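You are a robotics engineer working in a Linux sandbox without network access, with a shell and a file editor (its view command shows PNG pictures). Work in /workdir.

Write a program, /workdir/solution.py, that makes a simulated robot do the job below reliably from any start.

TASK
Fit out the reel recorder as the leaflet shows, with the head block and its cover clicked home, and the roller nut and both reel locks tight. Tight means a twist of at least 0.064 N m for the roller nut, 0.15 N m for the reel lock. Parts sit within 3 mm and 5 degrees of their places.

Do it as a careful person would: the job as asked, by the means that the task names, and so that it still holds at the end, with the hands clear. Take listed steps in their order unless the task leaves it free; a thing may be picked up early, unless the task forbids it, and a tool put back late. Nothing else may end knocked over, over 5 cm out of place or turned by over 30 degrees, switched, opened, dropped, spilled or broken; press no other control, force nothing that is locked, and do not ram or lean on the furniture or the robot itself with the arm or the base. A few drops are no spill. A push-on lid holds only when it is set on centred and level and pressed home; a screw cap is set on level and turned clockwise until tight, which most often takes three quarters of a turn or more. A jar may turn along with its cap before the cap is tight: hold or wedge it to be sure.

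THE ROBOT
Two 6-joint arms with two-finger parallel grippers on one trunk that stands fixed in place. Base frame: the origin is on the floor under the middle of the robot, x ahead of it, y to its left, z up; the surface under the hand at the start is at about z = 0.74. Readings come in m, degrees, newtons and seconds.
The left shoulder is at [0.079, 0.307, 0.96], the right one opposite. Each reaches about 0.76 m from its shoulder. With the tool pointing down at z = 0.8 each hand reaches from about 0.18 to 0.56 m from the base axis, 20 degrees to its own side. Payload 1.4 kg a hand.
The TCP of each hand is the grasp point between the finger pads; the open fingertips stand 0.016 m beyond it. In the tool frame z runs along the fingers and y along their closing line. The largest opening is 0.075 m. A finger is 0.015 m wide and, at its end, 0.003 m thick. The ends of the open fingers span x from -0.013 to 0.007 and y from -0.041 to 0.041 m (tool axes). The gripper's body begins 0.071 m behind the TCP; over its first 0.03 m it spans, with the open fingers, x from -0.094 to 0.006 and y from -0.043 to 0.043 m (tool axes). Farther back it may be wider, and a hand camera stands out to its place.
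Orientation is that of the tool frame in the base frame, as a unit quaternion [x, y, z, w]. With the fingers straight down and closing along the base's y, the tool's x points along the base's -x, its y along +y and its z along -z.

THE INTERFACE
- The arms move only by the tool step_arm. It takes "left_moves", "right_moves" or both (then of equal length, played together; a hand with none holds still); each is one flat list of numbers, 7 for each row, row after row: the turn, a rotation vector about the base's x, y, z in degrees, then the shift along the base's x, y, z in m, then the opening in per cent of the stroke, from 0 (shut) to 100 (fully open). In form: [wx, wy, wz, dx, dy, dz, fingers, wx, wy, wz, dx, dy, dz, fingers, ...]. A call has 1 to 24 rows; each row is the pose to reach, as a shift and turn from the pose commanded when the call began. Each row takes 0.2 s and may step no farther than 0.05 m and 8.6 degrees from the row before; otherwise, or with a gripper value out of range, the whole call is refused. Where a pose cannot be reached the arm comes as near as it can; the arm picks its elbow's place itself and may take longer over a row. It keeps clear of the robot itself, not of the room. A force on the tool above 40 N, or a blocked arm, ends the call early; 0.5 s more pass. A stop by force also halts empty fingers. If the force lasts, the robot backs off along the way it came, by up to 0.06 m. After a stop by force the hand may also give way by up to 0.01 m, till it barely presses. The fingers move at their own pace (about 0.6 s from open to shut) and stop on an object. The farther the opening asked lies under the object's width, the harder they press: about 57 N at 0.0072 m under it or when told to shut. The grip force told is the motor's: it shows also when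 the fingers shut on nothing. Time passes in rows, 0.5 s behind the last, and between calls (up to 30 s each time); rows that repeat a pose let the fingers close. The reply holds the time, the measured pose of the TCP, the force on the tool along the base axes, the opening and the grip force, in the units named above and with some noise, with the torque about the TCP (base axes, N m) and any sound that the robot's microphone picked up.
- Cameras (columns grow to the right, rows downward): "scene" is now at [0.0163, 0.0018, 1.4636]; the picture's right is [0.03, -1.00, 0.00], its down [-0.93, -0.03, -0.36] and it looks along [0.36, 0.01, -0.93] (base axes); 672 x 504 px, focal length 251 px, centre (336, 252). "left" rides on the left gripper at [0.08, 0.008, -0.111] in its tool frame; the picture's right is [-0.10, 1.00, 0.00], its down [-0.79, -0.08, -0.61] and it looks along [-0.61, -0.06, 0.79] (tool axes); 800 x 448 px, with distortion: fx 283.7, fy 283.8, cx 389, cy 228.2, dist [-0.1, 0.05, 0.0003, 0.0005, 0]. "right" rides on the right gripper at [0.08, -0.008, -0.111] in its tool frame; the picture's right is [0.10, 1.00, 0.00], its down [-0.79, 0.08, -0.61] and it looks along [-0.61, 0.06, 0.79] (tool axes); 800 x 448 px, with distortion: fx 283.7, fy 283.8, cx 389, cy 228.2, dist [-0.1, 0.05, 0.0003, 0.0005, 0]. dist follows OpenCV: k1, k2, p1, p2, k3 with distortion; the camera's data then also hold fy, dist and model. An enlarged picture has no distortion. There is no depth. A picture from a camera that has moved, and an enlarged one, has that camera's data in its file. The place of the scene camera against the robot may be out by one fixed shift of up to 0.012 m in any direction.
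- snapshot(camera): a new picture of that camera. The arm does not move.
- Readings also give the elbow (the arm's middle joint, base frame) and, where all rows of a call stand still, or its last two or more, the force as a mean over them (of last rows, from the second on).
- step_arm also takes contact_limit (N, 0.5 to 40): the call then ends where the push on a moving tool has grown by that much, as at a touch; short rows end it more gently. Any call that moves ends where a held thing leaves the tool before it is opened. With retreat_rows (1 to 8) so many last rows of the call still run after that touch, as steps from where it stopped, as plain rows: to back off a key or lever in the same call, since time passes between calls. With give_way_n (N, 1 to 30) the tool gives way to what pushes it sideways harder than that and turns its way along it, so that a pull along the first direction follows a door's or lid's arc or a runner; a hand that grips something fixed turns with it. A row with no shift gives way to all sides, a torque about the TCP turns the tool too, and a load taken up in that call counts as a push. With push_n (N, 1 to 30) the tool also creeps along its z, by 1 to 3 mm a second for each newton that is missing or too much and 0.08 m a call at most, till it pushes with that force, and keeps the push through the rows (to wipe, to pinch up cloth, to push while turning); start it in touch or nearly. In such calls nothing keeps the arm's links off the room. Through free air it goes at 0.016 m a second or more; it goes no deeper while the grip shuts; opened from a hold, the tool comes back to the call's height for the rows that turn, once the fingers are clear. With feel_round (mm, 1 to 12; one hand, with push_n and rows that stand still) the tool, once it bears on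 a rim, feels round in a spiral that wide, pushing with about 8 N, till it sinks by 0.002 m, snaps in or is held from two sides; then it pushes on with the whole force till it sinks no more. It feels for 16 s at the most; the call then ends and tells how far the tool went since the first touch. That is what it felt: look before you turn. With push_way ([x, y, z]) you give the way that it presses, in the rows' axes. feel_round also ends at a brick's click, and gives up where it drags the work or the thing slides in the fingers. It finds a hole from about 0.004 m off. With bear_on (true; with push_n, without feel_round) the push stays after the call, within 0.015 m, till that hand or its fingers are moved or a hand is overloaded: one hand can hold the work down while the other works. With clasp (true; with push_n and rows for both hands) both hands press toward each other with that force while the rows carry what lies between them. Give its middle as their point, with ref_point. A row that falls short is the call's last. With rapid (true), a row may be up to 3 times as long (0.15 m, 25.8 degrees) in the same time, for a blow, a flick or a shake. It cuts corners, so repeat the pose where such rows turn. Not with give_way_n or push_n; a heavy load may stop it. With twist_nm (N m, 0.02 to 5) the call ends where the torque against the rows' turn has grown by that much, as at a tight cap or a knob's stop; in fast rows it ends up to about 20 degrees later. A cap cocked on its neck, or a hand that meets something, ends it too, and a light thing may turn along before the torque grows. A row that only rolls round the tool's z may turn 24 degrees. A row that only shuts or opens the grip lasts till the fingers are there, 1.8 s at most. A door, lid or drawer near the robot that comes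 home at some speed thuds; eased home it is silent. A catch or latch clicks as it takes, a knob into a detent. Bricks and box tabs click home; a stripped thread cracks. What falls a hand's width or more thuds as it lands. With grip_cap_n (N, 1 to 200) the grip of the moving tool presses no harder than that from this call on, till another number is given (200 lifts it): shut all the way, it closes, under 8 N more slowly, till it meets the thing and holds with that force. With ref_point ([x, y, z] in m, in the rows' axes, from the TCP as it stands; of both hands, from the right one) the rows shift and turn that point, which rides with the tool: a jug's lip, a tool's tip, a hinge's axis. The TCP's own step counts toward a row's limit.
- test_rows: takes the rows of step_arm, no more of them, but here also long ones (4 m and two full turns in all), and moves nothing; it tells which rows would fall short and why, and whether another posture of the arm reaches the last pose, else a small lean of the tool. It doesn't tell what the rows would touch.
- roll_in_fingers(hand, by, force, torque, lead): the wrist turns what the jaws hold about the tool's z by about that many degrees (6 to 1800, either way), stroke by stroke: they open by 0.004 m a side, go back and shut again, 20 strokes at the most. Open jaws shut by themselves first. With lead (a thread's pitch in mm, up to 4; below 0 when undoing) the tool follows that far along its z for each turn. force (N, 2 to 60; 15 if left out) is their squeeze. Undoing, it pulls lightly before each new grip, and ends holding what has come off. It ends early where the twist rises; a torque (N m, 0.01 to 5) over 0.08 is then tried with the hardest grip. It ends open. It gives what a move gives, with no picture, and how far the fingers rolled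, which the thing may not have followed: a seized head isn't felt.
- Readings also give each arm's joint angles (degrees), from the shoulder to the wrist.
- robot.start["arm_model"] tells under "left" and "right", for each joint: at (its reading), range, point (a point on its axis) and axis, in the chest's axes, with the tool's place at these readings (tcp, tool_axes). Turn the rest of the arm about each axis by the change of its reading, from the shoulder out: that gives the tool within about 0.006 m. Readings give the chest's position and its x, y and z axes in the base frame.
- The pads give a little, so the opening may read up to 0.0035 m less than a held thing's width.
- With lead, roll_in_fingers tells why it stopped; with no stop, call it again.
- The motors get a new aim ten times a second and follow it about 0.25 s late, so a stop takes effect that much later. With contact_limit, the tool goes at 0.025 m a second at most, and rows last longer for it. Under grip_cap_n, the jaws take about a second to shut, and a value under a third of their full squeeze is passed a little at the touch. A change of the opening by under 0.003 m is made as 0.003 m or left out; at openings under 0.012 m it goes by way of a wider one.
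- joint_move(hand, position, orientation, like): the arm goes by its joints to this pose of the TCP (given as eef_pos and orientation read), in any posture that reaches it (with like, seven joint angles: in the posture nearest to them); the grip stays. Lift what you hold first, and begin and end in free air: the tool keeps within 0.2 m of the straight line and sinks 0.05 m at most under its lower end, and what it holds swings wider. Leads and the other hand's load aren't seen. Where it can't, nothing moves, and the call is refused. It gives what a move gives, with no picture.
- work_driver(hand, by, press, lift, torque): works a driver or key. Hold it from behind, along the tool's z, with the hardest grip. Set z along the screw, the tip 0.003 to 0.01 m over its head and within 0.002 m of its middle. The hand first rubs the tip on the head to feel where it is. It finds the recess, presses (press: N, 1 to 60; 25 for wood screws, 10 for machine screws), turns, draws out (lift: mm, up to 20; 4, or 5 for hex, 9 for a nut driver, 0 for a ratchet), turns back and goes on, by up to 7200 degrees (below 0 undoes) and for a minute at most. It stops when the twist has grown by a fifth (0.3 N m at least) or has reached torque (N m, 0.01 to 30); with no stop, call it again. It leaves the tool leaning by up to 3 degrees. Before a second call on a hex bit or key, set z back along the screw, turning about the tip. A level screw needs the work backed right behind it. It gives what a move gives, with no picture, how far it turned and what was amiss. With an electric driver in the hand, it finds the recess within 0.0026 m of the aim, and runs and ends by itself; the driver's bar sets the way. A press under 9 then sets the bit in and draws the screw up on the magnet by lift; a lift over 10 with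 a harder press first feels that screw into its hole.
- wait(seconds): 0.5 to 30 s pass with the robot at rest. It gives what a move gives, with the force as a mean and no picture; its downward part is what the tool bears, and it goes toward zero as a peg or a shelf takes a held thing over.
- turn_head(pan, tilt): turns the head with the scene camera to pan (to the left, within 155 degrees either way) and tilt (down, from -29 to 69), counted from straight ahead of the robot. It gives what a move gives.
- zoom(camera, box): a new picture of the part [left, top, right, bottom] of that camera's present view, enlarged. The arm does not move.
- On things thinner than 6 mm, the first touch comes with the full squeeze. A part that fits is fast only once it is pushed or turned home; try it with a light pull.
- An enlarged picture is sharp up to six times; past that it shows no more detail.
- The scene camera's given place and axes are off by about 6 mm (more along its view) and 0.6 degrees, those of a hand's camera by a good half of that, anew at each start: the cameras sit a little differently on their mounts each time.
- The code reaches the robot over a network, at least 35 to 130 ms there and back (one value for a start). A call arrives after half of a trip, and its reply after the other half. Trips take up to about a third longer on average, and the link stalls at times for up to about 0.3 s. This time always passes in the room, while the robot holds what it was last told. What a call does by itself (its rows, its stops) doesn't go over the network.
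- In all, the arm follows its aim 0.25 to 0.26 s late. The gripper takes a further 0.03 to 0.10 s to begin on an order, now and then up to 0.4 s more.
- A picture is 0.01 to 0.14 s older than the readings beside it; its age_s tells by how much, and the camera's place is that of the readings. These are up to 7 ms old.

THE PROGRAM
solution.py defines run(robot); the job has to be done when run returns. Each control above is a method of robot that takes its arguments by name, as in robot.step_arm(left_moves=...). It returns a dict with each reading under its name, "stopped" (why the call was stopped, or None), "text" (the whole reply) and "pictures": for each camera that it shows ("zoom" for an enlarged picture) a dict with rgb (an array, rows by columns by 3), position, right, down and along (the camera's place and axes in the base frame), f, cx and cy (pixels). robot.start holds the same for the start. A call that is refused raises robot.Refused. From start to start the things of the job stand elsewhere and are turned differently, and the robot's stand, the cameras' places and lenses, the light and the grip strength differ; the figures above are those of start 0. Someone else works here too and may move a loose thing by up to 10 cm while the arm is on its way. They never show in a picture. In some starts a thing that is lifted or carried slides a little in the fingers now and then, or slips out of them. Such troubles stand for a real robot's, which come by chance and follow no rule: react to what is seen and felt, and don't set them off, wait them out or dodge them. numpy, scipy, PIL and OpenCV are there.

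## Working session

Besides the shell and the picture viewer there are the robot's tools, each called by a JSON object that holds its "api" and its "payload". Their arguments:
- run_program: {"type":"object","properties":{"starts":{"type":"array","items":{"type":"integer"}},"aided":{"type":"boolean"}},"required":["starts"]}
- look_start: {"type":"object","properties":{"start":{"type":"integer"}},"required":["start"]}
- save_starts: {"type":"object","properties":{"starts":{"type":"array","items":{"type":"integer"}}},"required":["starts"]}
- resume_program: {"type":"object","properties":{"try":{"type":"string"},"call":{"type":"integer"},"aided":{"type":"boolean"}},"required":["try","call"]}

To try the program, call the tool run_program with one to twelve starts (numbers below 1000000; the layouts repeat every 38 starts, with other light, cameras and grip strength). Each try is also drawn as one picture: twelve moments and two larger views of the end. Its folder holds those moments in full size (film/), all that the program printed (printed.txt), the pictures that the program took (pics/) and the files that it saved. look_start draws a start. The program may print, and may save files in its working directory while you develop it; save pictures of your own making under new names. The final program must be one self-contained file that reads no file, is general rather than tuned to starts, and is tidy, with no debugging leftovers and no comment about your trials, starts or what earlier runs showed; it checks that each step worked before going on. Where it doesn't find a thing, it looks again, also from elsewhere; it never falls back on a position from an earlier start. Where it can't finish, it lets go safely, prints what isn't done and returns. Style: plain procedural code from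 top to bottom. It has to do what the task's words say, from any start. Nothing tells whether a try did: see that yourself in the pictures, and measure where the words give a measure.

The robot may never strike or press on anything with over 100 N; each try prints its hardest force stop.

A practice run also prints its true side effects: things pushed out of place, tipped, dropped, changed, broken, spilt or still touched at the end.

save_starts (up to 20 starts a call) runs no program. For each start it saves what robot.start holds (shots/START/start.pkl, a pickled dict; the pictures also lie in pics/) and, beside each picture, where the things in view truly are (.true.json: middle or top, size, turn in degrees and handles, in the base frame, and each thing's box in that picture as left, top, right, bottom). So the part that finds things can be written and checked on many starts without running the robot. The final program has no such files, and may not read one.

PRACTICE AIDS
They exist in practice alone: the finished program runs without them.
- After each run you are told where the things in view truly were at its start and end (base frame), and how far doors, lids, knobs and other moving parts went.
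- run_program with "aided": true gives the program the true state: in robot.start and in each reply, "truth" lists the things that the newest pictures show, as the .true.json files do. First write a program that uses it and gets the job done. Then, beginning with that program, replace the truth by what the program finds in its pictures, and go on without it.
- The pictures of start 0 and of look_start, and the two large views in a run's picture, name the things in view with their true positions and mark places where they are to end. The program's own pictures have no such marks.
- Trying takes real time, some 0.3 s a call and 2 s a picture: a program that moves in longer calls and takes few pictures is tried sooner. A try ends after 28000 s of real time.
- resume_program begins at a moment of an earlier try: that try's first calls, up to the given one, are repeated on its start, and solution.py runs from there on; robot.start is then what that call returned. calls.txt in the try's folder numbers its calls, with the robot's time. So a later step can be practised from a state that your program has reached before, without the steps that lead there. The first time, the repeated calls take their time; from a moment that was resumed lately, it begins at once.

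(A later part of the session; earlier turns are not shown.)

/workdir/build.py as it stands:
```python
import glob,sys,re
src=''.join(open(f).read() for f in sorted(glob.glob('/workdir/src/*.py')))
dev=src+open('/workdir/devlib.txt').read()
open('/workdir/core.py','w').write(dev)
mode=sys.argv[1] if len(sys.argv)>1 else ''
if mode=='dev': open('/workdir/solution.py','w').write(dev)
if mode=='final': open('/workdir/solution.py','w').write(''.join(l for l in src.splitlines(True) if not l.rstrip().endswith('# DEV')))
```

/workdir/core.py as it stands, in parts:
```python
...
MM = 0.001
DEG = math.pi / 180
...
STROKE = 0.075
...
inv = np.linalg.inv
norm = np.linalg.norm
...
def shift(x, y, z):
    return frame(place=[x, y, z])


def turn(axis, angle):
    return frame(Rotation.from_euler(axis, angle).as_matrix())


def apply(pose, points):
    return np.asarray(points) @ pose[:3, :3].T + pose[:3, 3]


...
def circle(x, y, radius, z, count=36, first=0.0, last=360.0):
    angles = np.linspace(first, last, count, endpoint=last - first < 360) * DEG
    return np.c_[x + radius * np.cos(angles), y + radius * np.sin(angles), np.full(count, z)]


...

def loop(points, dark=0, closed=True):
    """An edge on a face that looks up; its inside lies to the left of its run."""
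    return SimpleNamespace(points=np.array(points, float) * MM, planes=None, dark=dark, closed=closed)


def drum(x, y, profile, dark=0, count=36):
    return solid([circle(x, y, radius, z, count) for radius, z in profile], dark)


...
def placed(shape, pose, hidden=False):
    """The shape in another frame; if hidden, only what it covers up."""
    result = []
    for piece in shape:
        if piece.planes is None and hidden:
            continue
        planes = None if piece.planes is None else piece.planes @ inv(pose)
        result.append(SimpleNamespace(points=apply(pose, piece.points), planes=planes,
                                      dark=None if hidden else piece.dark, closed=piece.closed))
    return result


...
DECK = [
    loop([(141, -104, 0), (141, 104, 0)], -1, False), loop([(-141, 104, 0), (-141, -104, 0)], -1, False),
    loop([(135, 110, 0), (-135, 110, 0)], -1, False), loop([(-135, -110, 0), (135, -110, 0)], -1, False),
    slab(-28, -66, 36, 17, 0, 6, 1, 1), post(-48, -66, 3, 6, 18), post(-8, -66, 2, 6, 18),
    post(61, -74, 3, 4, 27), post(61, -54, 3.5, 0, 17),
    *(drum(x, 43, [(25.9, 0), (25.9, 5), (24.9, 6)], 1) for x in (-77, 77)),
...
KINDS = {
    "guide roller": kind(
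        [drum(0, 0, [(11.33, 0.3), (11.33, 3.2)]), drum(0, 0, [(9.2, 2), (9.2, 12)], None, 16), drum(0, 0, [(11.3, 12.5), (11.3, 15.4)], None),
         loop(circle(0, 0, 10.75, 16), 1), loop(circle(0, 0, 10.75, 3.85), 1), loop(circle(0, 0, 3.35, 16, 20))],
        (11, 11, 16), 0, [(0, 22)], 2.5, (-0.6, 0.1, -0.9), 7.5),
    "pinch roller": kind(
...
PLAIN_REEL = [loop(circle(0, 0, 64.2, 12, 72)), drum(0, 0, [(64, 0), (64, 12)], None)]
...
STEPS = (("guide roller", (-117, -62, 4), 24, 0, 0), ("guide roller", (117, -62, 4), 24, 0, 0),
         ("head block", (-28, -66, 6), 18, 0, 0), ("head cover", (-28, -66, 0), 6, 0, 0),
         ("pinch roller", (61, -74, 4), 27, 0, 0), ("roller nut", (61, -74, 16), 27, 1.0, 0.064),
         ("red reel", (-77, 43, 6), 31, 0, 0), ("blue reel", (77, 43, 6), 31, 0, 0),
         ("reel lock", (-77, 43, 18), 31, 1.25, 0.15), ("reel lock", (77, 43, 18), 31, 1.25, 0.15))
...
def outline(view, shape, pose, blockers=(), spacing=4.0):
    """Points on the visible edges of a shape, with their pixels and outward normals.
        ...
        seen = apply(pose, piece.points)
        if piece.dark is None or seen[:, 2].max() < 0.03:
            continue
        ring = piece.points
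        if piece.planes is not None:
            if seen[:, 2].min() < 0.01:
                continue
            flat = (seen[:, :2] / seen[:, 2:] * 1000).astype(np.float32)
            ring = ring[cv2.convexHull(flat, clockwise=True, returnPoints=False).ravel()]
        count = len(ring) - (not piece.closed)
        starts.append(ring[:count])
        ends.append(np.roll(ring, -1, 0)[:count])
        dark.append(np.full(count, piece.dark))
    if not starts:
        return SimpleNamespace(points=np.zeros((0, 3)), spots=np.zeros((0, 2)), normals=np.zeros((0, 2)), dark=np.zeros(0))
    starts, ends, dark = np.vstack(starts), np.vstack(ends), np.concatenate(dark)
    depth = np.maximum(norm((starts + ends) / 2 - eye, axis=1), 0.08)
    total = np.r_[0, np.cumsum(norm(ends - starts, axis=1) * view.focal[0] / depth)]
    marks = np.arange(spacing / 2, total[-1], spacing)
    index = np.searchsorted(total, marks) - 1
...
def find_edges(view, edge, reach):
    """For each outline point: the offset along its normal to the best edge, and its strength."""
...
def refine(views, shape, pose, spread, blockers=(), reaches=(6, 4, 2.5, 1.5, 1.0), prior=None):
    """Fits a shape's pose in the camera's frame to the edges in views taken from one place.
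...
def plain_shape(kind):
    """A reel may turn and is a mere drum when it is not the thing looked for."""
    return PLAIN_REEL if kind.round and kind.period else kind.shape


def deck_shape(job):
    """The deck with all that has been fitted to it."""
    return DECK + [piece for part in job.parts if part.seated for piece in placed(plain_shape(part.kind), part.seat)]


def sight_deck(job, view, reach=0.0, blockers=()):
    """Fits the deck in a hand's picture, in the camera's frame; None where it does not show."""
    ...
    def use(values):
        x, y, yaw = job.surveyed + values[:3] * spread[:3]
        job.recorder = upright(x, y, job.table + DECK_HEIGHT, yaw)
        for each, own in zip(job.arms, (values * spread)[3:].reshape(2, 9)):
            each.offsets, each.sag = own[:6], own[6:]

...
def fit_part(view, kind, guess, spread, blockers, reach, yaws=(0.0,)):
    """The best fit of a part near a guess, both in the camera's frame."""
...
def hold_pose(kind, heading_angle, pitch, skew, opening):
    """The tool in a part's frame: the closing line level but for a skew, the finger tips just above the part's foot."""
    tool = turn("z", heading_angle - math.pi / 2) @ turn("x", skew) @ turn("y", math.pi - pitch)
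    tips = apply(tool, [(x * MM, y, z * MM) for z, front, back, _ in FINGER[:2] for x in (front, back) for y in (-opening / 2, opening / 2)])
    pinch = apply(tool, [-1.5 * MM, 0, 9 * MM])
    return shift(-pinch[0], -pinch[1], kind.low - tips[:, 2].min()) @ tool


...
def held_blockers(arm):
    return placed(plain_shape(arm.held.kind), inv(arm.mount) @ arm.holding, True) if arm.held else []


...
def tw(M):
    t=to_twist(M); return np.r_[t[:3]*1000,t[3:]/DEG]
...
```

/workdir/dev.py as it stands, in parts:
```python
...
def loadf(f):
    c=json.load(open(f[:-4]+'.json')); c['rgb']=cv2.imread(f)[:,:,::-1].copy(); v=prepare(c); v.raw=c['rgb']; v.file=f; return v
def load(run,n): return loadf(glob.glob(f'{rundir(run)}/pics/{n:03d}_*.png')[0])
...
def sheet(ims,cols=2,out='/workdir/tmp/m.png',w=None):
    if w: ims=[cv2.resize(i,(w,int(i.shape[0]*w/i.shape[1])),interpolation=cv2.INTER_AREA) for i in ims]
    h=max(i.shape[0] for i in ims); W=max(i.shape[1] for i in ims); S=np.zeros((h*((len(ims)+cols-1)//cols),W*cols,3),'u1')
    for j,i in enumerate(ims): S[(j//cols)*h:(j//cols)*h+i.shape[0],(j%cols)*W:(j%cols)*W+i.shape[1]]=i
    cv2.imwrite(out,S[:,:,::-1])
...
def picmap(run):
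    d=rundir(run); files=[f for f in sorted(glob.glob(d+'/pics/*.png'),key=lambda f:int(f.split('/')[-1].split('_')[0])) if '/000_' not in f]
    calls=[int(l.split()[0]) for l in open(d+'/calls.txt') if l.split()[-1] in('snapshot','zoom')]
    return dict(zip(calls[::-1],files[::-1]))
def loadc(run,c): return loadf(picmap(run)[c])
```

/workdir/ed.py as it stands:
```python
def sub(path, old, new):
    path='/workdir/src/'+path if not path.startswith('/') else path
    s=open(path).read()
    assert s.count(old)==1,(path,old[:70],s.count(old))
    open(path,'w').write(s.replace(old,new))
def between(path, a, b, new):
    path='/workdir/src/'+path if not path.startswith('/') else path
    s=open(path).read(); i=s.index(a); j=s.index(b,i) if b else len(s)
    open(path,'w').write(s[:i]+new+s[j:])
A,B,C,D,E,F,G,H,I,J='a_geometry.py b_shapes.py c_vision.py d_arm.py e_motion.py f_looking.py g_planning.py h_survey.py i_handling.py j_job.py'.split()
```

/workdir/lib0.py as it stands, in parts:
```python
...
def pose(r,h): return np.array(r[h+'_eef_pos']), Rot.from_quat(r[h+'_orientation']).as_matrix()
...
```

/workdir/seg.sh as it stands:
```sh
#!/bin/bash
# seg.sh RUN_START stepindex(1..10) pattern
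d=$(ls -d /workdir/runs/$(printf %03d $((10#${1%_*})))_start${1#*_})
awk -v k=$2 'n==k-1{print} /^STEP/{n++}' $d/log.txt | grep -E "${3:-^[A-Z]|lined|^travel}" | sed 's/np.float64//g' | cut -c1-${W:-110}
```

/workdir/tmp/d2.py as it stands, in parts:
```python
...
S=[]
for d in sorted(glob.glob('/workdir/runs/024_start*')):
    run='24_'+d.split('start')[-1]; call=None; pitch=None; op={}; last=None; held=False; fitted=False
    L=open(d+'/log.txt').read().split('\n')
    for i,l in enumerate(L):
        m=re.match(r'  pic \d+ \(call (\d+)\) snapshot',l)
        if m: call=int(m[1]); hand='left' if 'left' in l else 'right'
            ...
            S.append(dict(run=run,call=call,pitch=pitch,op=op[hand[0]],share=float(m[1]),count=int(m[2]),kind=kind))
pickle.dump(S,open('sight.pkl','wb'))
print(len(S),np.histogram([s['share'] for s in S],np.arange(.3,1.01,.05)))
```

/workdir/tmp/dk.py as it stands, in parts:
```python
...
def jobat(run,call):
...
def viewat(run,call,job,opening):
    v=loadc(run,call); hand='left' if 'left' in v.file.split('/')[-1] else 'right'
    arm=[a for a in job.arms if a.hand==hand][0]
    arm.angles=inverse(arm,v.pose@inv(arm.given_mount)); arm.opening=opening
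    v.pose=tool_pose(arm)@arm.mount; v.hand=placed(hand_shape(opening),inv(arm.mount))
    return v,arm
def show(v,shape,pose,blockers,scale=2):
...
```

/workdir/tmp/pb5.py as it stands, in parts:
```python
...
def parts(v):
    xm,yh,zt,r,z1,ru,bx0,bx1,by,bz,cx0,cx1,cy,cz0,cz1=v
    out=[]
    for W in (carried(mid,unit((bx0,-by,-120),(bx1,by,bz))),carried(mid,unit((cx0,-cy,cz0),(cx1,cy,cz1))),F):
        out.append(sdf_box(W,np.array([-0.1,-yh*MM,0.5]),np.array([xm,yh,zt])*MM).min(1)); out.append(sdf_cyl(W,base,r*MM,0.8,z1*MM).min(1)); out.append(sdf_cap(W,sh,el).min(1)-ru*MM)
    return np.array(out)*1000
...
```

View /workdir/tmp/m.png

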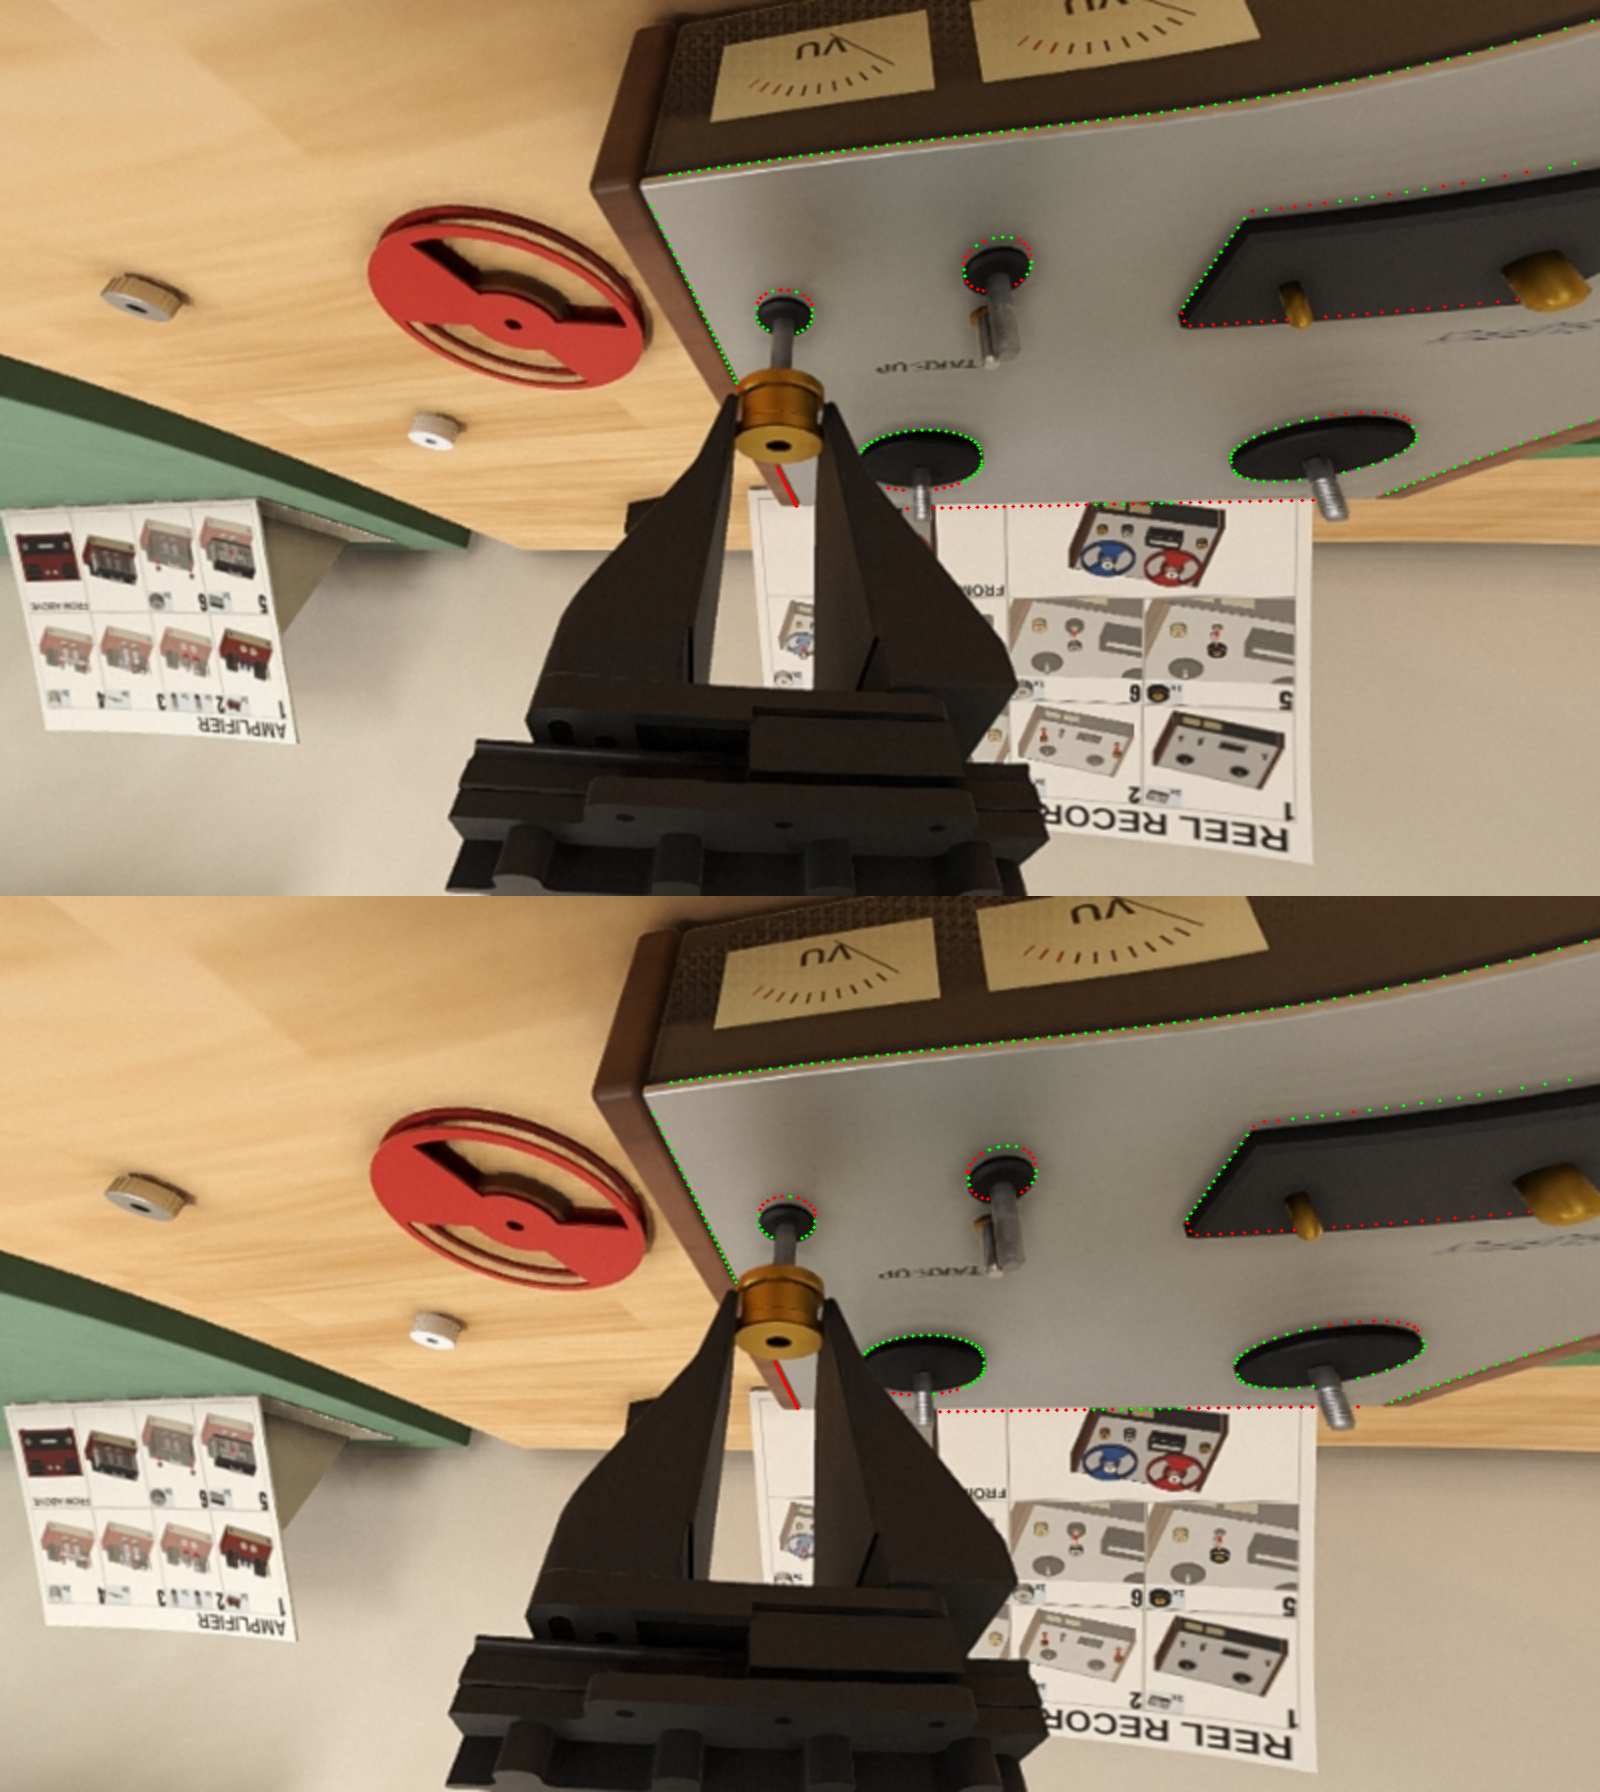

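```bash
cd /workdir/tmp && cat > d4.py <<'EOF'
from dk import *
import random
S=pickle.load(open('sight.pkl','rb')); random.seed(1)
out=[]
def ray(v,spot):
    n=(spot-v.centre)/v.focal
    u=cv2.undistortPoints(n.reshape(-1,1,2).astype('f8'),np.eye(3),np.array(v.dist,float))[:,0]
    return np.c_[u,np.ones(len(u))]
random.shuffle(S); seen=set()
for s in S:
    job,part=jobat(s['run'],s['call']); k=part.kind; idx=job.parts.index(part) if False else [p is part for p in job.parts].index(True)
    if idx>5 or s['kind']=='fitted': continue
    key=(s['run'],idx,s['kind'],s['call']//(3 if s['kind']=='calib' else 40))
    if key in seen: continue
    seen.add(key)
    v,arm=viewat(s['run'],s['call'],job,s['op']); bl=[]
    if s['kind']=='held':
        arm.held=part; best=None
        arm.holding=inv(hold_pose(k,k.grips[0][0],s['pitch']*DEG,0,k.grips[0][1]+0.018)); bl=held_blockers(arm)
    shape=deck_shape(job); inner=shape[:2]+shape[4:]
    guess=inv(v.pose)@job.recorder
    fit=refine([v],inner,guess,[0.02]*3+[0.06]*3,v.hand+bl,(10,8,6,4,2.5,1.5,1))
    if fit.share<0.8 or fit.doubt[:3].max()>0.0005: continue
    eye=inv(fit.pose)[:3,3]
    for e in range(4):
        ed=outline(v,[shape[e]]+[SimpleNamespace(**{**vars(p),'dark':None}) for p in shape[4:]],fit.pose,v.hand+bl)
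        if len(ed.points)<15: continue
        off,st=find_edges(v,ed,9); ok=st>0.1
        if ok.sum()<10: continue
        R=ray(v,(ed.spots+ed.normals*off[:,None])[ok])@fit.pose[:3,:3]
        ax=0 if e<2 else 1
        hit=eye[ax]+R[:,ax]*(-eye[2]/R[:,2])
        out.append((e,eye[ax]*1e3,eye[2]*1e3,np.median(hit)*1e3,np.std(hit)*1e3,s['run'],s['call']))
pickle.dump(out,open('edges.pkl','wb'))
import matplotlib; matplotlib.use('Agg'); import matplotlib.pyplot as plt
f,a=plt.subplots(2,2,figsize=(12,8))
for e in range(4):
    o=np.array([x[1:4] for x in out if x[0]==e]); a.flat[e].plot((o[:,0]-o[:,2])/o[:,1],o[:,2],'.'); a.flat[e].grid(); a.flat[e].set_title(str(e))
f.savefig('m.png')
EOF
time python3 d4.py
```

```text
Traceback (most recent call last):
  File "/workdir/tmp/d4.py", line 35, in <module>
    import matplotlib; matplotlib.use('Agg'); import matplotlib.pyplot as plt
    ^^^^^^^^^^^^^^^^^
ModuleNotFoundError: No module named 'matplotlib'

real	0m22.147s
user	0m21.774s
sys	0m0.311s
```

```bash
cd /workdir/tmp && cat > d5.py <<'EOF'
import pickle,numpy as np
out=pickle.load(open('edges.pkl','rb'))
for e in range(4):
    o=np.array([x[1:5] for x in out if x[0]==e]); t=(o[:,0]-o[:,2])/o[:,1]
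    print('edge',e,len(o))
    for lo in np.arange(-3,3,0.25):
        m=(t>=lo)&(t<lo+.25)
        if m.sum(): print('  tan %.2f n %d'%(t[m].mean(),m.sum()),np.percentile(o[m,2],[10,50,90]).round(1))
EOF
python3 d5.py
```

```text
edge 0 156
  tan -2.91 n 2 [140.8 140.9 140.9]
  tan -2.09 n 5 [141.1 141.1 141.3]
  tan -1.90 n 5 [140.8 141.  141.1]
  tan -1.57 n 8 [140.9 141.  141.3]
  tan -1.35 n 15 [140.8 141.  141.1]
  tan -1.13 n 12 [141.  141.  141.1]
  tan -0.86 n 16 [140.9 141.  141. ]
  tan -0.61 n 22 [141. 141. 141.]
  tan -0.33 n 24 [141. 141. 141.]
  tan -0.10 n 18 [141. 141. 141.]
  tan 0.09 n 9 [141.  141.  141.1]
  tan 0.35 n 8 [141. 141. 141.]
  tan 0.72 n 2 [141. 141. 141.]
  tan 0.82 n 2 [141. 141. 141.]
edge 1 148
  tan -1.03 n 3 [-141. -141. -141.]
  tan -0.89 n 5 [-141. -141. -141.]
  tan -0.30 n 3 [-141. -141. -141.]
  tan -0.14 n 10 [-141. -141. -141.]
  tan 0.14 n 8 [-141. -141. -141.]
  tan 0.42 n 21 [-141.  -141.  -140.9]
  tan 0.66 n 22 [-141.  -141.  -140.9]
  tan 0.93 n 15 [-141.1 -141.  -141. ]
  tan 1.09 n 8 [-141.1 -141.1 -141. ]
  tan 1.37 n 25 [-141.2 -141.1 -140.8]
  tan 1.58 n 13 [-141.2 -141.1 -141. ]
  tan 1.90 n 4 [-141.1 -141.  -140.9]
  tan 2.14 n 2 [-140.9 -140.9 -140.9]
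  tan 2.31 n 3 [-140.9 -140.9 -140.9]
  tan 2.69 n 1 [-139.8 -139.8 -139.8]
  tan 2.80 n 2 [-140.3 -139.2 -138.1]
edge 2 147
  tan -2.89 n 8 [111.6 113.2 116.7]
  tan -2.59 n 4 [111.5 112.1 119. ]
  tan -2.41 n 9 [111.3 111.8 112.8]
  tan -2.08 n 4 [109.1 111.8 115.8]
  tan -1.85 n 7 [110.4 111.5 117.8]
  tan -1.60 n 17 [111.7 113.8 116.9]
  tan -1.36 n 20 [110.8 111.7 117.5]
  tan -1.15 n 22 [110.7 111.1 114.1]
  tan -0.88 n 26 [110.7 111.  111.6]
  tan -0.60 n 5 [110.1 110.5 110.8]
  tan -0.39 n 4 [110.3 110.8 110.9]
  tan -0.13 n 7 [111.  111.4 111.6]
  tan 0.12 n 5 [111.5 112.  112.1]
  tan 0.42 n 1 [112.7 112.7 112.7]
  tan 0.56 n 1 [113.1 113.1 113.1]
edge 3 190
  tan -0.83 n 11 [-111.7 -111.1 -110.8]
  tan -0.64 n 13 [-112.  -111.3 -110.1]
  tan -0.35 n 23 [-111.1 -110.7 -110.4]
  tan -0.14 n 50 [-110.6 -110.3 -110. ]
  tan 0.15 n 24 [-110.2 -110.  -109.7]
  tan 0.35 n 32 [-110.5 -109.9 -109.5]
  tan 0.60 n 15 [-110.4 -109.9 -109.4]
  tan 0.83 n 9 [-110.1 -109.9 -109.6]
  tan 1.11 n 10 [-110.6 -110.  -109.5]
  tan 1.38 n 2 [-114.2 -112.5 -110.7]
  tan 1.79 n 1 [-110.5 -110.5 -110.5]
```

```bash
cd /workdir && for a in "24_40 8" "24_44 8" "24_48 7" "24_48 3" "24_46 9" "24_56 1"; do echo "== $a"; W=130 ./seg.sh $a '^PLAN|CONTACT|  deck|snapshot|lined' | awk '/snapshot/{c=$4; next} /lined/{r=$5; next} /deck/{s=s" "$2; n=$3; next} /CONTACT/{sub(/CONTACT [a-z]* [a-z]*/,""); print c, substr($0,1,24), "r"r, n, s; s=""; next} {print}' | head -9; done
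```

```text
== 24_40 8
PLAN blue reel left 12 3.1 False call 510
550)  [ 3.33 -2.48  1.29 -0.3 r-45 130  0.81 0.76 0.8 0.83 0.8 0.66 0.83 0.84
571)  [ 0.37 -2.47 -0.21  0.2 r-45 130  0.76 0.63 0.77 0.64 0.66 0.81
589)  [-1.74 -2.19  0.08 -0.3 r-45 128  0.73 0.79 0.59 0.66 0.85
609)  [ 0.76 -3.01  0.03 -0.7 r-46 131  0.71 0.66 0.63 0.77 0.74 0.84
627)  [ 3.65 -4.06  1.28 -1.2 r-45 130  0.76 0.74 0.75 0.78 0.79 0.86
649)  [-1.29 -3.35  0.04 -0.5 r-45 129  0.72 0.76 0.65 0.63 0.74 0.81
669)  [ 0.47 -3.48 -0.01 -0.6 r-45 130  0.73 0.75 0.76 0.77 0.77 0.85
694)  [-1.   -3.45  0.01 -0.6 r-45 128  0.63 0.65 0.62 0.63 0.64 0.86
== 24_44 8
PLAN blue reel left 18 4.0 False call 564
595)  [ 5.93 -2.51  0.72 -0.5 r35 133  0.96 0.86 0.89 0.88 0.95
609)  [ 1.25 -3.11  0.07 -0.4 r35 128  0.87 0.79 0.88 0.93
631)  [ 1.07 -1.99 -0.04 -0.0 r35 129  0.77 0.75 0.87 0.86 0.88 0.91
645)  [ 1.09 -2.12 -0.05  0.1 r35 129  0.88 0.88 0.88 0.91
661)  [ 5.06 -2.8   0.73 -0.9 r35 133  0.75 0.89 0.88 0.94
683)  [ 2.02 -5.01  0.11 -1.0 r34 131  0.78 0.8 0.88 0.78 0.78 0.93
699)  [ 0.94 -3.27  0.11 -0.5 r34 129  0.88 0.82 0.81 0.92
723)  [ 0.77 -2.63  0.02 -0.2 r35 130  0.8 0.76 0.88 0.79 0.82 0.92
== 24_48 7
PLAN red reel right 24 5.1 False call 613
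647)  [ 1.97  0.05 -0.43 -0.1 r-31 353  0.82 0.75 0.76 0.8
669)  [-1.43  0.5  -0.02 -0.0 r-32 345  0.77 0.75 0.76 0.76 0.79 0.79
681)  [-1.92 -0.46 -0.29 -0.2 r-31 346  0.76 0.79 0.78
699)  [ 0.01  1.21 -0.27  0.2 r-31 353  0.79 0.81 0.77 0.77 0.8 0.77
715)  [ 2.33  0.8  -0.22 -0.1 r-30 355  0.77 0.77 0.77
728)  [ 0.48  0.37 -0.22  0.0 r-30 354  0.75 0.79 0.79
732)  [ 0.46  0.57 -0.55  0.3 r-30 365  0.75
743)  [-0.19 -0.06 -0.71  0.6 r-30 369  0.79 0.77 0.74
== 24_48 3
PLAN head block left 24 5.3 False call 161
195)  [ 4.14 -1.17  0.95 -0.6 r75 518  0.8 0.63 0.65 0.64 0.63 0.6
207)  [ 0.28 -0.19 -0.13 -0.9 r75 514  0.65 0.64 0.65
211)  [ 0.24 -0.2  -0.23 -0.8 r75 516  0.62
220)  [ 0.33 -0.24 -0.13 -0.9 r74 515  0.66 0.65
224)  [ 0.46 -0.47 -0.5  -1.0 r74 514  0.63
244)  [ 0.63  1.32 -0.46 -0.5 r75 524  0.65 0.65 0.66 0.65 0.67 0.64
260)  [ 3.39  0.75  1.03  0.3 r75 526  0.65 0.64 0.63
275)  [-0.02 -0.58 -0.33 -0.5 r75 515  0.64 0.66 0.66 0.65
== 24_46 9
PLAN reel lock left 0 1.9 False call 758
793)  [ 4.55  1.12  0.35 -0.1 r72 466  0.68 0.63 0.65 0.67 0.68 0.7
802)  [-0.31 -0.45 -0.38 -0.6 r68 475  0.67 0.64 0.65
806)  [-0.24 -0.43 -0.38 -0.6 r68 473  0.64
831)  [ 0.08 -0.33 -0.46 -0.3 r68 469  0.66 0.67 0.65 0.64 0.65 0.65
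835)  [ 0.11 -0.31 -0.55 -0.3 r68 469  0.64
860)  [ 0.25  0.27 -0.56  0.0 r68 463  0.67 0.64 0.67 0.64 0.66 0.65
864)  [ 0.27  0.26 -0.55  0.0 r68 463  0.65
878)  [ 3.44 -0.71  0.05 -0.0 r72 465  0.68 0.67 0.68
== 24_56 1
PLAN guide roller left 12 2.6 False call 43
PLAN guide roller left 36 11.7 False call 61
95)  [ 3.89  0.48  0.37  0.3 r27 370  0.97 0.79 0.88 0.85 0.9 0.87 0.85 0.82 0.87 0.89 0.85 0.85
105)  [-0.69 -0.56 -1.1   0.2 r27 354  0.9 0.88 0.86
109)  [-0.15 -0.18 -0.32  0.3 r27 356  0.89
124)  [-0.29  0.05 -1.09  0.3 r30 352  0.86 0.86 0.86 0.86 0.86
128)  [-0.13 -0.34 -1.1   0.1 r30 351  0.86
136)  [-0.19  0.56 -0.75  0.2 r30 350  0.87 0.87
140)  [-0.27 -0.22 -1.24  0.0 r30 350  0.84
```

```bash
cd /workdir/tmp && cat > d1.py <<'EOF'
from dk import *
S={(s['run'],s['call']):s for s in pickle.load(open('sight.pkl','rb'))}
def setup(run,c):
    s=S[run,c]; job,part=jobat(run,c); k=part.kind
    v,arm=viewat(run,c,job,s['op']); bl=[]
    if s['kind']=='held':
        arm.held=part; cands=[]
        close=loadc(run,c+1) if c+1 in picmap(run) and 'zoom' in picmap(run)[c+1] else v
        for g in k.grips:
          if abs(g[1]-s['op'])<0.006:
            for extra in ((0,math.pi) if k.period>math.pi else (0,)):
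              for sway in ((0,-15,15) if k.half[0]>.05 else (0,)):
                H=inv(hold_pose(k,g[0]+extra+sway*DEG,s['pitch']*DEG,0,min(STROKE,g[1]+0.018)))
                cands.append(fit_part(close,k,inv(arm.mount)@H,[.003]*3+[.05]*3,v.hand,0.003))
        arm.holding=arm.mount@max(cands,key=lambda f:f.share).pose; bl=held_blockers(arm)
    return job,part,v,arm,bl
if __name__=='__main__':
  ims=[]
  for a in sys.argv[1:]:
    run,c=a.split(':'); c=int(c)
    job,part,v,arm,bl=setup(run,c); fit=sight_deck(job,v,0,bl)
    print(c,fit.share,fit.count,tw(inv(inv(v.pose)@job.recorder)@fit.pose))
    ims.append(show(v,deck_shape(job),fit.pose,v.hand+bl)[:640])
  sheet(ims,1)
EOF
python3 d1.py 24_40:571 24_48:669 24_46:802
```

```text
571 0.8076923076923077 130 [-0.4   1.18 -0.74  0.74  0.25  0.37]
669 0.7906976744186046 344 [ 3.17  0.15 -1.45  0.05  0.37 -0.82]
802 0.6476793248945147 474 [ 1.44 -1.4  -2.84  1.6   1.65 -0.02]
```

View /workdir/tmp/m.png

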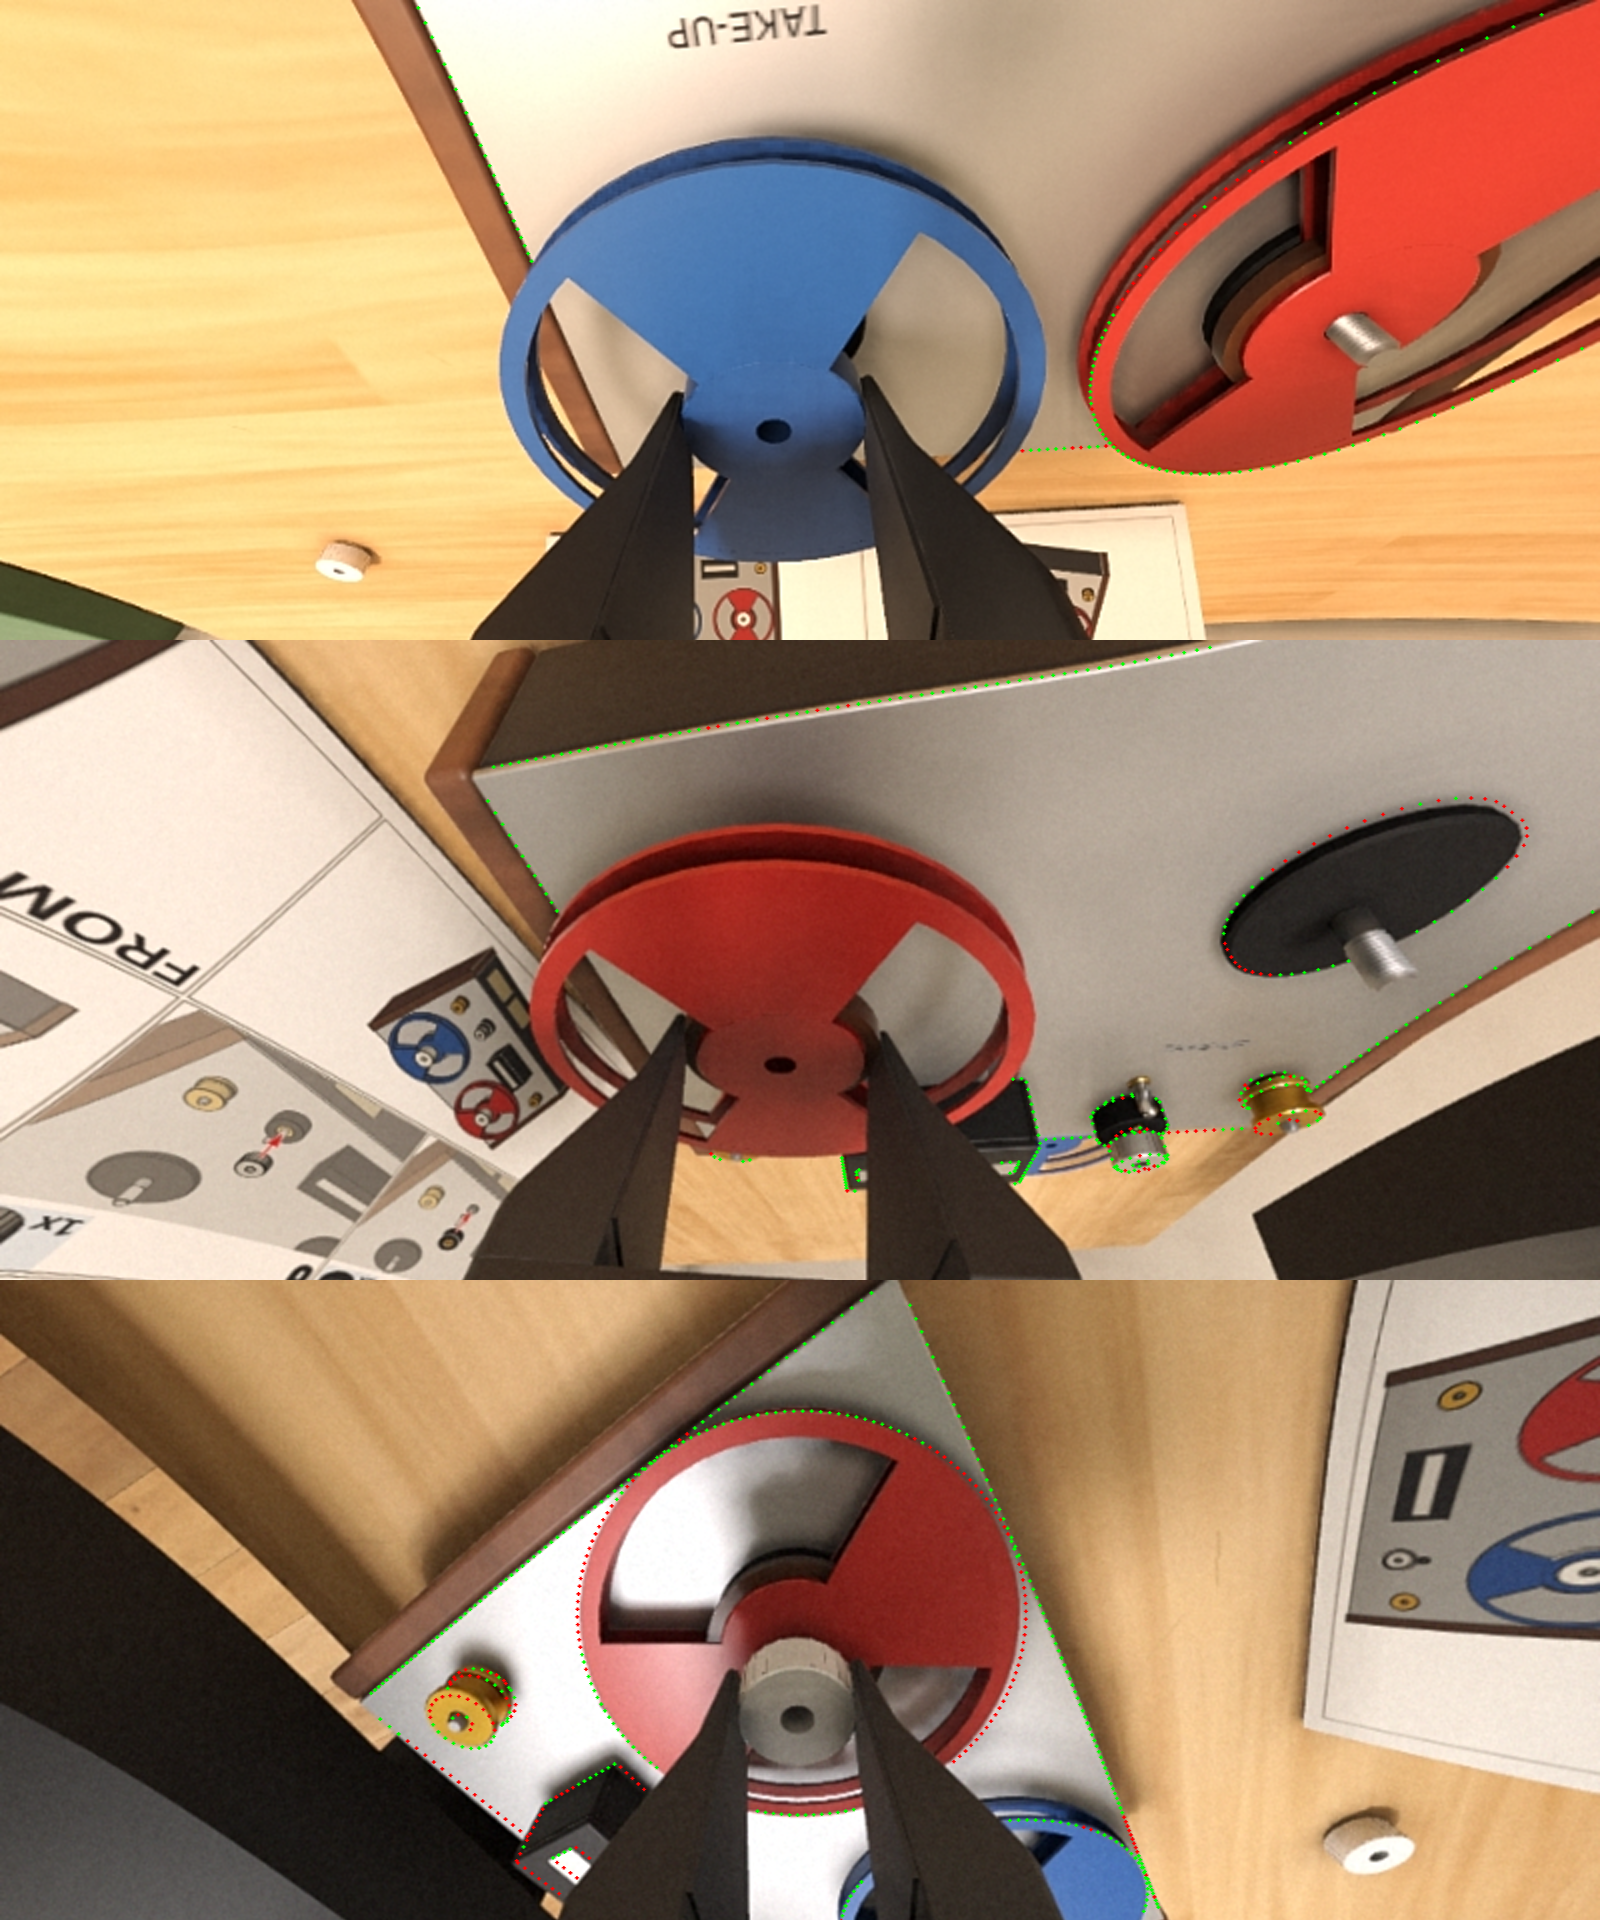

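```bash
cd /workdir/tmp && python3 - <<'EOF'
import json,glob
t=json.load(open(glob.glob('/workdir/shots/0/pics/*scene.true.json')[0]))
t=t if isinstance(t,list) else t.get('things',t)
for x in t:
    if 'recorder' in x['name']: print(x)
EOF
cat > d6.py <<'EOF'
from d1 import *
import re
# data set: every contact picture, and the last look before it; truth where the part was on its pin
D=[]
for d in sorted(glob.glob('/workdir/runs/024_start*')):
    run='24_'+d.split('start')[-1]; calls=[]; n={}
    for l in open(d+'/log.txt'):
        m=re.match(r'  pic \d+ \(call (\d+)\) snapshot',l)
        if m: calls.append(int(m[1]))
        if l.startswith('PLAN'): k=0
        if l.startswith('CONTACT'):
            k+=1; f=np.array(l.split('[')[1].split(']')[0].split(),float)
            if k>4 and f[2]>-2: continue
            job,part,v,arm,bl=setup(run,calls[-1])
            D.append(dict(run=run,call=calls[-1],foot=f,name=part.name,idx=[p is part for p in job.parts].index(True),seats=[p.seat for p in job.parts],guess=inv(v.pose)@job.recorder,held=inv(arm.mount)@arm.holding,hand=v.hand,file=v.file,pin=part.pin))
pickle.dump(D,open('contacts.pkl','wb')); print(len(D),sum(d['foot'][2]<-2 for d in D))
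EOF
time python3 d6.py
```

```text
{'name': 'reel recorder', 'centre': [0.416, 0.049, 0.79], 'size': [0.306, 0.224, 0.101], 'yaw': -8.0, 'tilt': 0, 'foot_top_z': [0.74, 0.841], 'box': [273, 158, 365, 263]}
304 120
real	1m34.759s
user	1m33.667s
sys	0m0.715s
```

```bash
cd /workdir && python3 - <<'EOF'
from ed import *
sub(B,'''def loop(points, dark=0, closed=True):
    """An edge on a face that looks up; its inside lies to the left of its run."""
    return SimpleNamespace(points=np.array(points, float) * MM, planes=None, dark=dark, closed=closed)
''','''def loop(points, dark=0, closed=True, lip=0.0):
    """An edge on a face that looks up; its inside lies to the left of its run.  From outside, the foot of its lip shows instead."""
    return SimpleNamespace(points=np.array(points, float) * MM, planes=None, dark=dark, closed=closed, lip=lip * MM)
''')
sub(B,'''        result.append(SimpleNamespace(points=apply(pose, piece.points), planes=planes,
                                      dark=None if hidden else piece.dark, closed=piece.closed))
''','''        result.append(SimpleNamespace(**dict(vars(piece), points=apply(pose, piece.points), planes=planes, dark=None if hidden else piece.dark)))
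''')
sub(C,'''returnPoints=False).ravel()]
''','''returnPoints=False).ravel()]
        elif np.cross(ring[1] - ring[0], eye - ring[0])[2] < 0:
            ring = ring - [0, 0, piece.lip]
''')
EOF
python3 build.py; cd tmp; cat > d7.py <<'EOF'
from dk import *
import core
D=pickle.load(open('contacts.pkl','rb'))
def edges(rear=111.3,front=-110,lip=2.5,dark=-1):
    return [loop([(135, rear, 0), (-135, rear, 0)], dark, False,lip), loop([(-135, front, 0), (135, front, 0)], -1, False,lip)]
OLD=DECK[:2]+edges(110,-110,0)+DECK[4:]
NEW=DECK[:2]+edges()+DECK[4:]
def reel2(): return [loop(circle(0,0,64.2,12,72)),drum(0,0,[(64.2,0.2),(64.2,11.8)],0,72)]
V={'old':(OLD,PLAIN_REEL,[.02]*3+[.06]*3,(10,8,6,4,2.5,1.5,1)),
   'lip':(NEW,PLAIN_REEL,[.02]*3+[.06]*3,(10,8,6,4,2.5,1.5,1)),
   'reel':(NEW,reel2(),[.02]*3+[.06]*3,(10,8,6,4,2.5,1.5,1)),
   'prior':(NEW,reel2(),[.002]*3+[.005]*3,(10,8,6,4,2.5,1.5,1)),
}
def evaluate(name,fitter=None,sel=None):
    deck,reel,spread,reaches=V[name]; rng=np.random.default_rng(0); R=[]
    for d in (sel or D):
        if 'v' not in d: d['v']=loadf(d['file'])
        v=d['v']; k=KINDS[d['name']]
        shape=deck+[p for (n,*_),seat in list(zip(STEPS,d['seats']))[:d['idx']] for p in placed(reel if 'red' in n or 'blue' in n else KINDS[n].shape,seat)]
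        for p in d['hand']: p.lip=0
        bl=d['hand']+placed(plain_shape(k),d['held'],True)
        top=np.r_[d['seats'][d['idx']][:2,3],d['pin']]; out=[]
        for t in range(3):
            g=d['guess'] if t==0 else shift(*rng.normal(size=3)*0.0012)@turn('x',rng.normal()*.006)@turn('y',rng.normal()*.006)@d['guess']
            f=fitter(v,shape,g,bl) if fitter else refine([v],shape,g,spread,bl,reaches)
            P=inv(f.pose); foot=apply(P,d['held'][:3,3]); eye=P[:3,3]; ray=foot-eye
            on=foot+ray*(top[2]-foot[2])/ray[2]-top
            rad=ray[:2]/norm(ray[:2]); out.append([f.share,on[:2]@rad*1e3,on[:2]@[-rad[1],rad[0]]*1e3,(foot-top)[2]*1e3,f.count])
        R.append(out)
    R=np.array(R); onpin=np.array([d['foot'][2]<-2 for d in (sel or D)]); idx=np.array([d['idx'] for d in (sel or D)])
    print(name)
    for nm,m in (('guide',idx<2),('block/cover',(idx==2)|(idx==3)),('pinch/nut',(idx==4)|(idx==5)),('red',idx==6),('blue',idx==7),('lock',idx>7)):
        if not m.any(): continue
        sp=np.ptp(R[m][:,:,1:4],axis=1); lat=norm(sp[:,:2],axis=1)
        print('  %-12s share %.2f p10 %.2f | lat spread>0.5: %2d/%d max %.1f z spread>1: %d | tang rms %.2f max %.2f'%(nm,R[m,:,0].mean(),np.percentile(R[m,:,0],10),(lat>.5).sum(),m.sum(),lat.max(),(sp[:,2]>1).sum(),np.sqrt((R[m&onpin,:,2]**2).mean()),np.abs(R[m&onpin,:,2]).max()))
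    return R
if __name__=='__main__':
    for n in sys.argv[1:]: pickle.dump(evaluate(n),open(f'R_{n}.pkl','wb'))
EOF
export OMP_NUM_THREADS=1; time (python3 d7.py old reel > o1.txt & python3 d7.py lip prior > o2.txt; wait); cat o1.txt o2.txt
```

```text
old
  guide        share 0.82 p10 0.66 | lat spread>0.5:  8/71 max 3.4 z spread>1: 3 | tang rms 0.75 max 3.98
  block/cover  share 0.75 p10 0.64 | lat spread>0.5: 11/60 max 7.3 z spread>1: 4 | tang rms 0.79 max 3.01
  pinch/nut    share 0.75 p10 0.66 | lat spread>0.5:  2/46 max 3.1 z spread>1: 1 | tang rms 0.46 max 1.23
  red          share 0.75 p10 0.63 | lat spread>0.5:  9/32 max 2.7 z spread>1: 3 | tang rms 0.78 max 1.62
  blue         share 0.80 p10 0.65 | lat spread>0.5: 26/43 max 13.5 z spread>1: 16 | tang rms 1.63 max 3.19
  lock         share 0.69 p10 0.58 | lat spread>0.5: 18/52 max 8.1 z spread>1: 13 | tang rms 0.70 max 2.93
reel
  guide        share 0.83 p10 0.72 | lat spread>0.5:  8/71 max 2.8 z spread>1: 3 | tang rms 0.79 max 3.47
  block/cover  share 0.76 p10 0.69 | lat spread>0.5:  7/60 max 7.1 z spread>1: 2 | tang rms 0.75 max 2.90
  pinch/nut    share 0.79 p10 0.66 | lat spread>0.5:  3/46 max 3.1 z spread>1: 0 | tang rms 0.38 max 0.79
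  red          share 0.80 p10 0.67 | lat spread>0.5:  6/32 max 2.2 z spread>1: 2 | tang rms 0.74 max 2.13
  blue         share 0.82 p10 0.69 | lat spread>0.5: 23/43 max 10.4 z spread>1: 9 | tang rms 1.97 max 4.26
  lock         share 0.77 p10 0.69 | lat spread>0.5: 10/52 max 6.6 z spread>1: 7 | tang rms 0.60 max 3.28
lip
  guide        share 0.83 p10 0.72 | lat spread>0.5:  8/71 max 2.8 z spread>1: 3 | tang rms 0.79 max 3.47
  block/cover  share 0.76 p10 0.69 | lat spread>0.5:  7/60 max 7.1 z spread>1: 2 | tang rms 0.75 max 2.90
  pinch/nut    share 0.79 p10 0.66 | lat spread>0.5:  3/46 max 3.1 z spread>1: 0 | tang rms 0.38 max 0.79
  red          share 0.80 p10 0.67 | lat spread>0.5:  6/32 max 2.2 z spread>1: 2 | tang rms 0.74 max 2.13
  blue         share 0.81 p10 0.66 | lat spread>0.5: 27/43 max 15.0 z spread>1: 17 | tang rms 2.31 max 4.73
  lock         share 0.73 p10 0.59 | lat spread>0.5: 15/52 max 8.3 z spread>1: 13 | tang rms 0.77 max 3.26
prior
  guide        share 0.82 p10 0.66 | lat spread>0.5: 23/71 max 8.0 z spread>1: 8 | tang rms 1.88 max 11.45
  block/cover  share 0.74 p10 0.64 | lat spread>0.5: 16/60 max 12.1 z spread>1: 7 | tang rms 1.18 max 7.00
  pinch/nut    share 0.78 p10 0.66 | lat spread>0.5:  8/46 max 6.7 z spread>1: 0 | tang rms 0.49 max 1.78
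  red          share 0.76 p10 0.60 | lat spread>0.5: 13/32 max 2.4 z spread>1: 2 | tang rms 0.73 max 1.85
  blue         share 0.83 p10 0.76 | lat spread>0.5: 23/43 max 8.1 z spread>1: 9 | tang rms 1.92 max 4.43
  lock         share 0.75 p10 0.66 | lat spread>0.5: 13/52 max 7.9 z spread>1: 10 | tang rms 0.61 max 3.12
real	2m31.519s
user	4m56.797s
sys	0m2.542s
```

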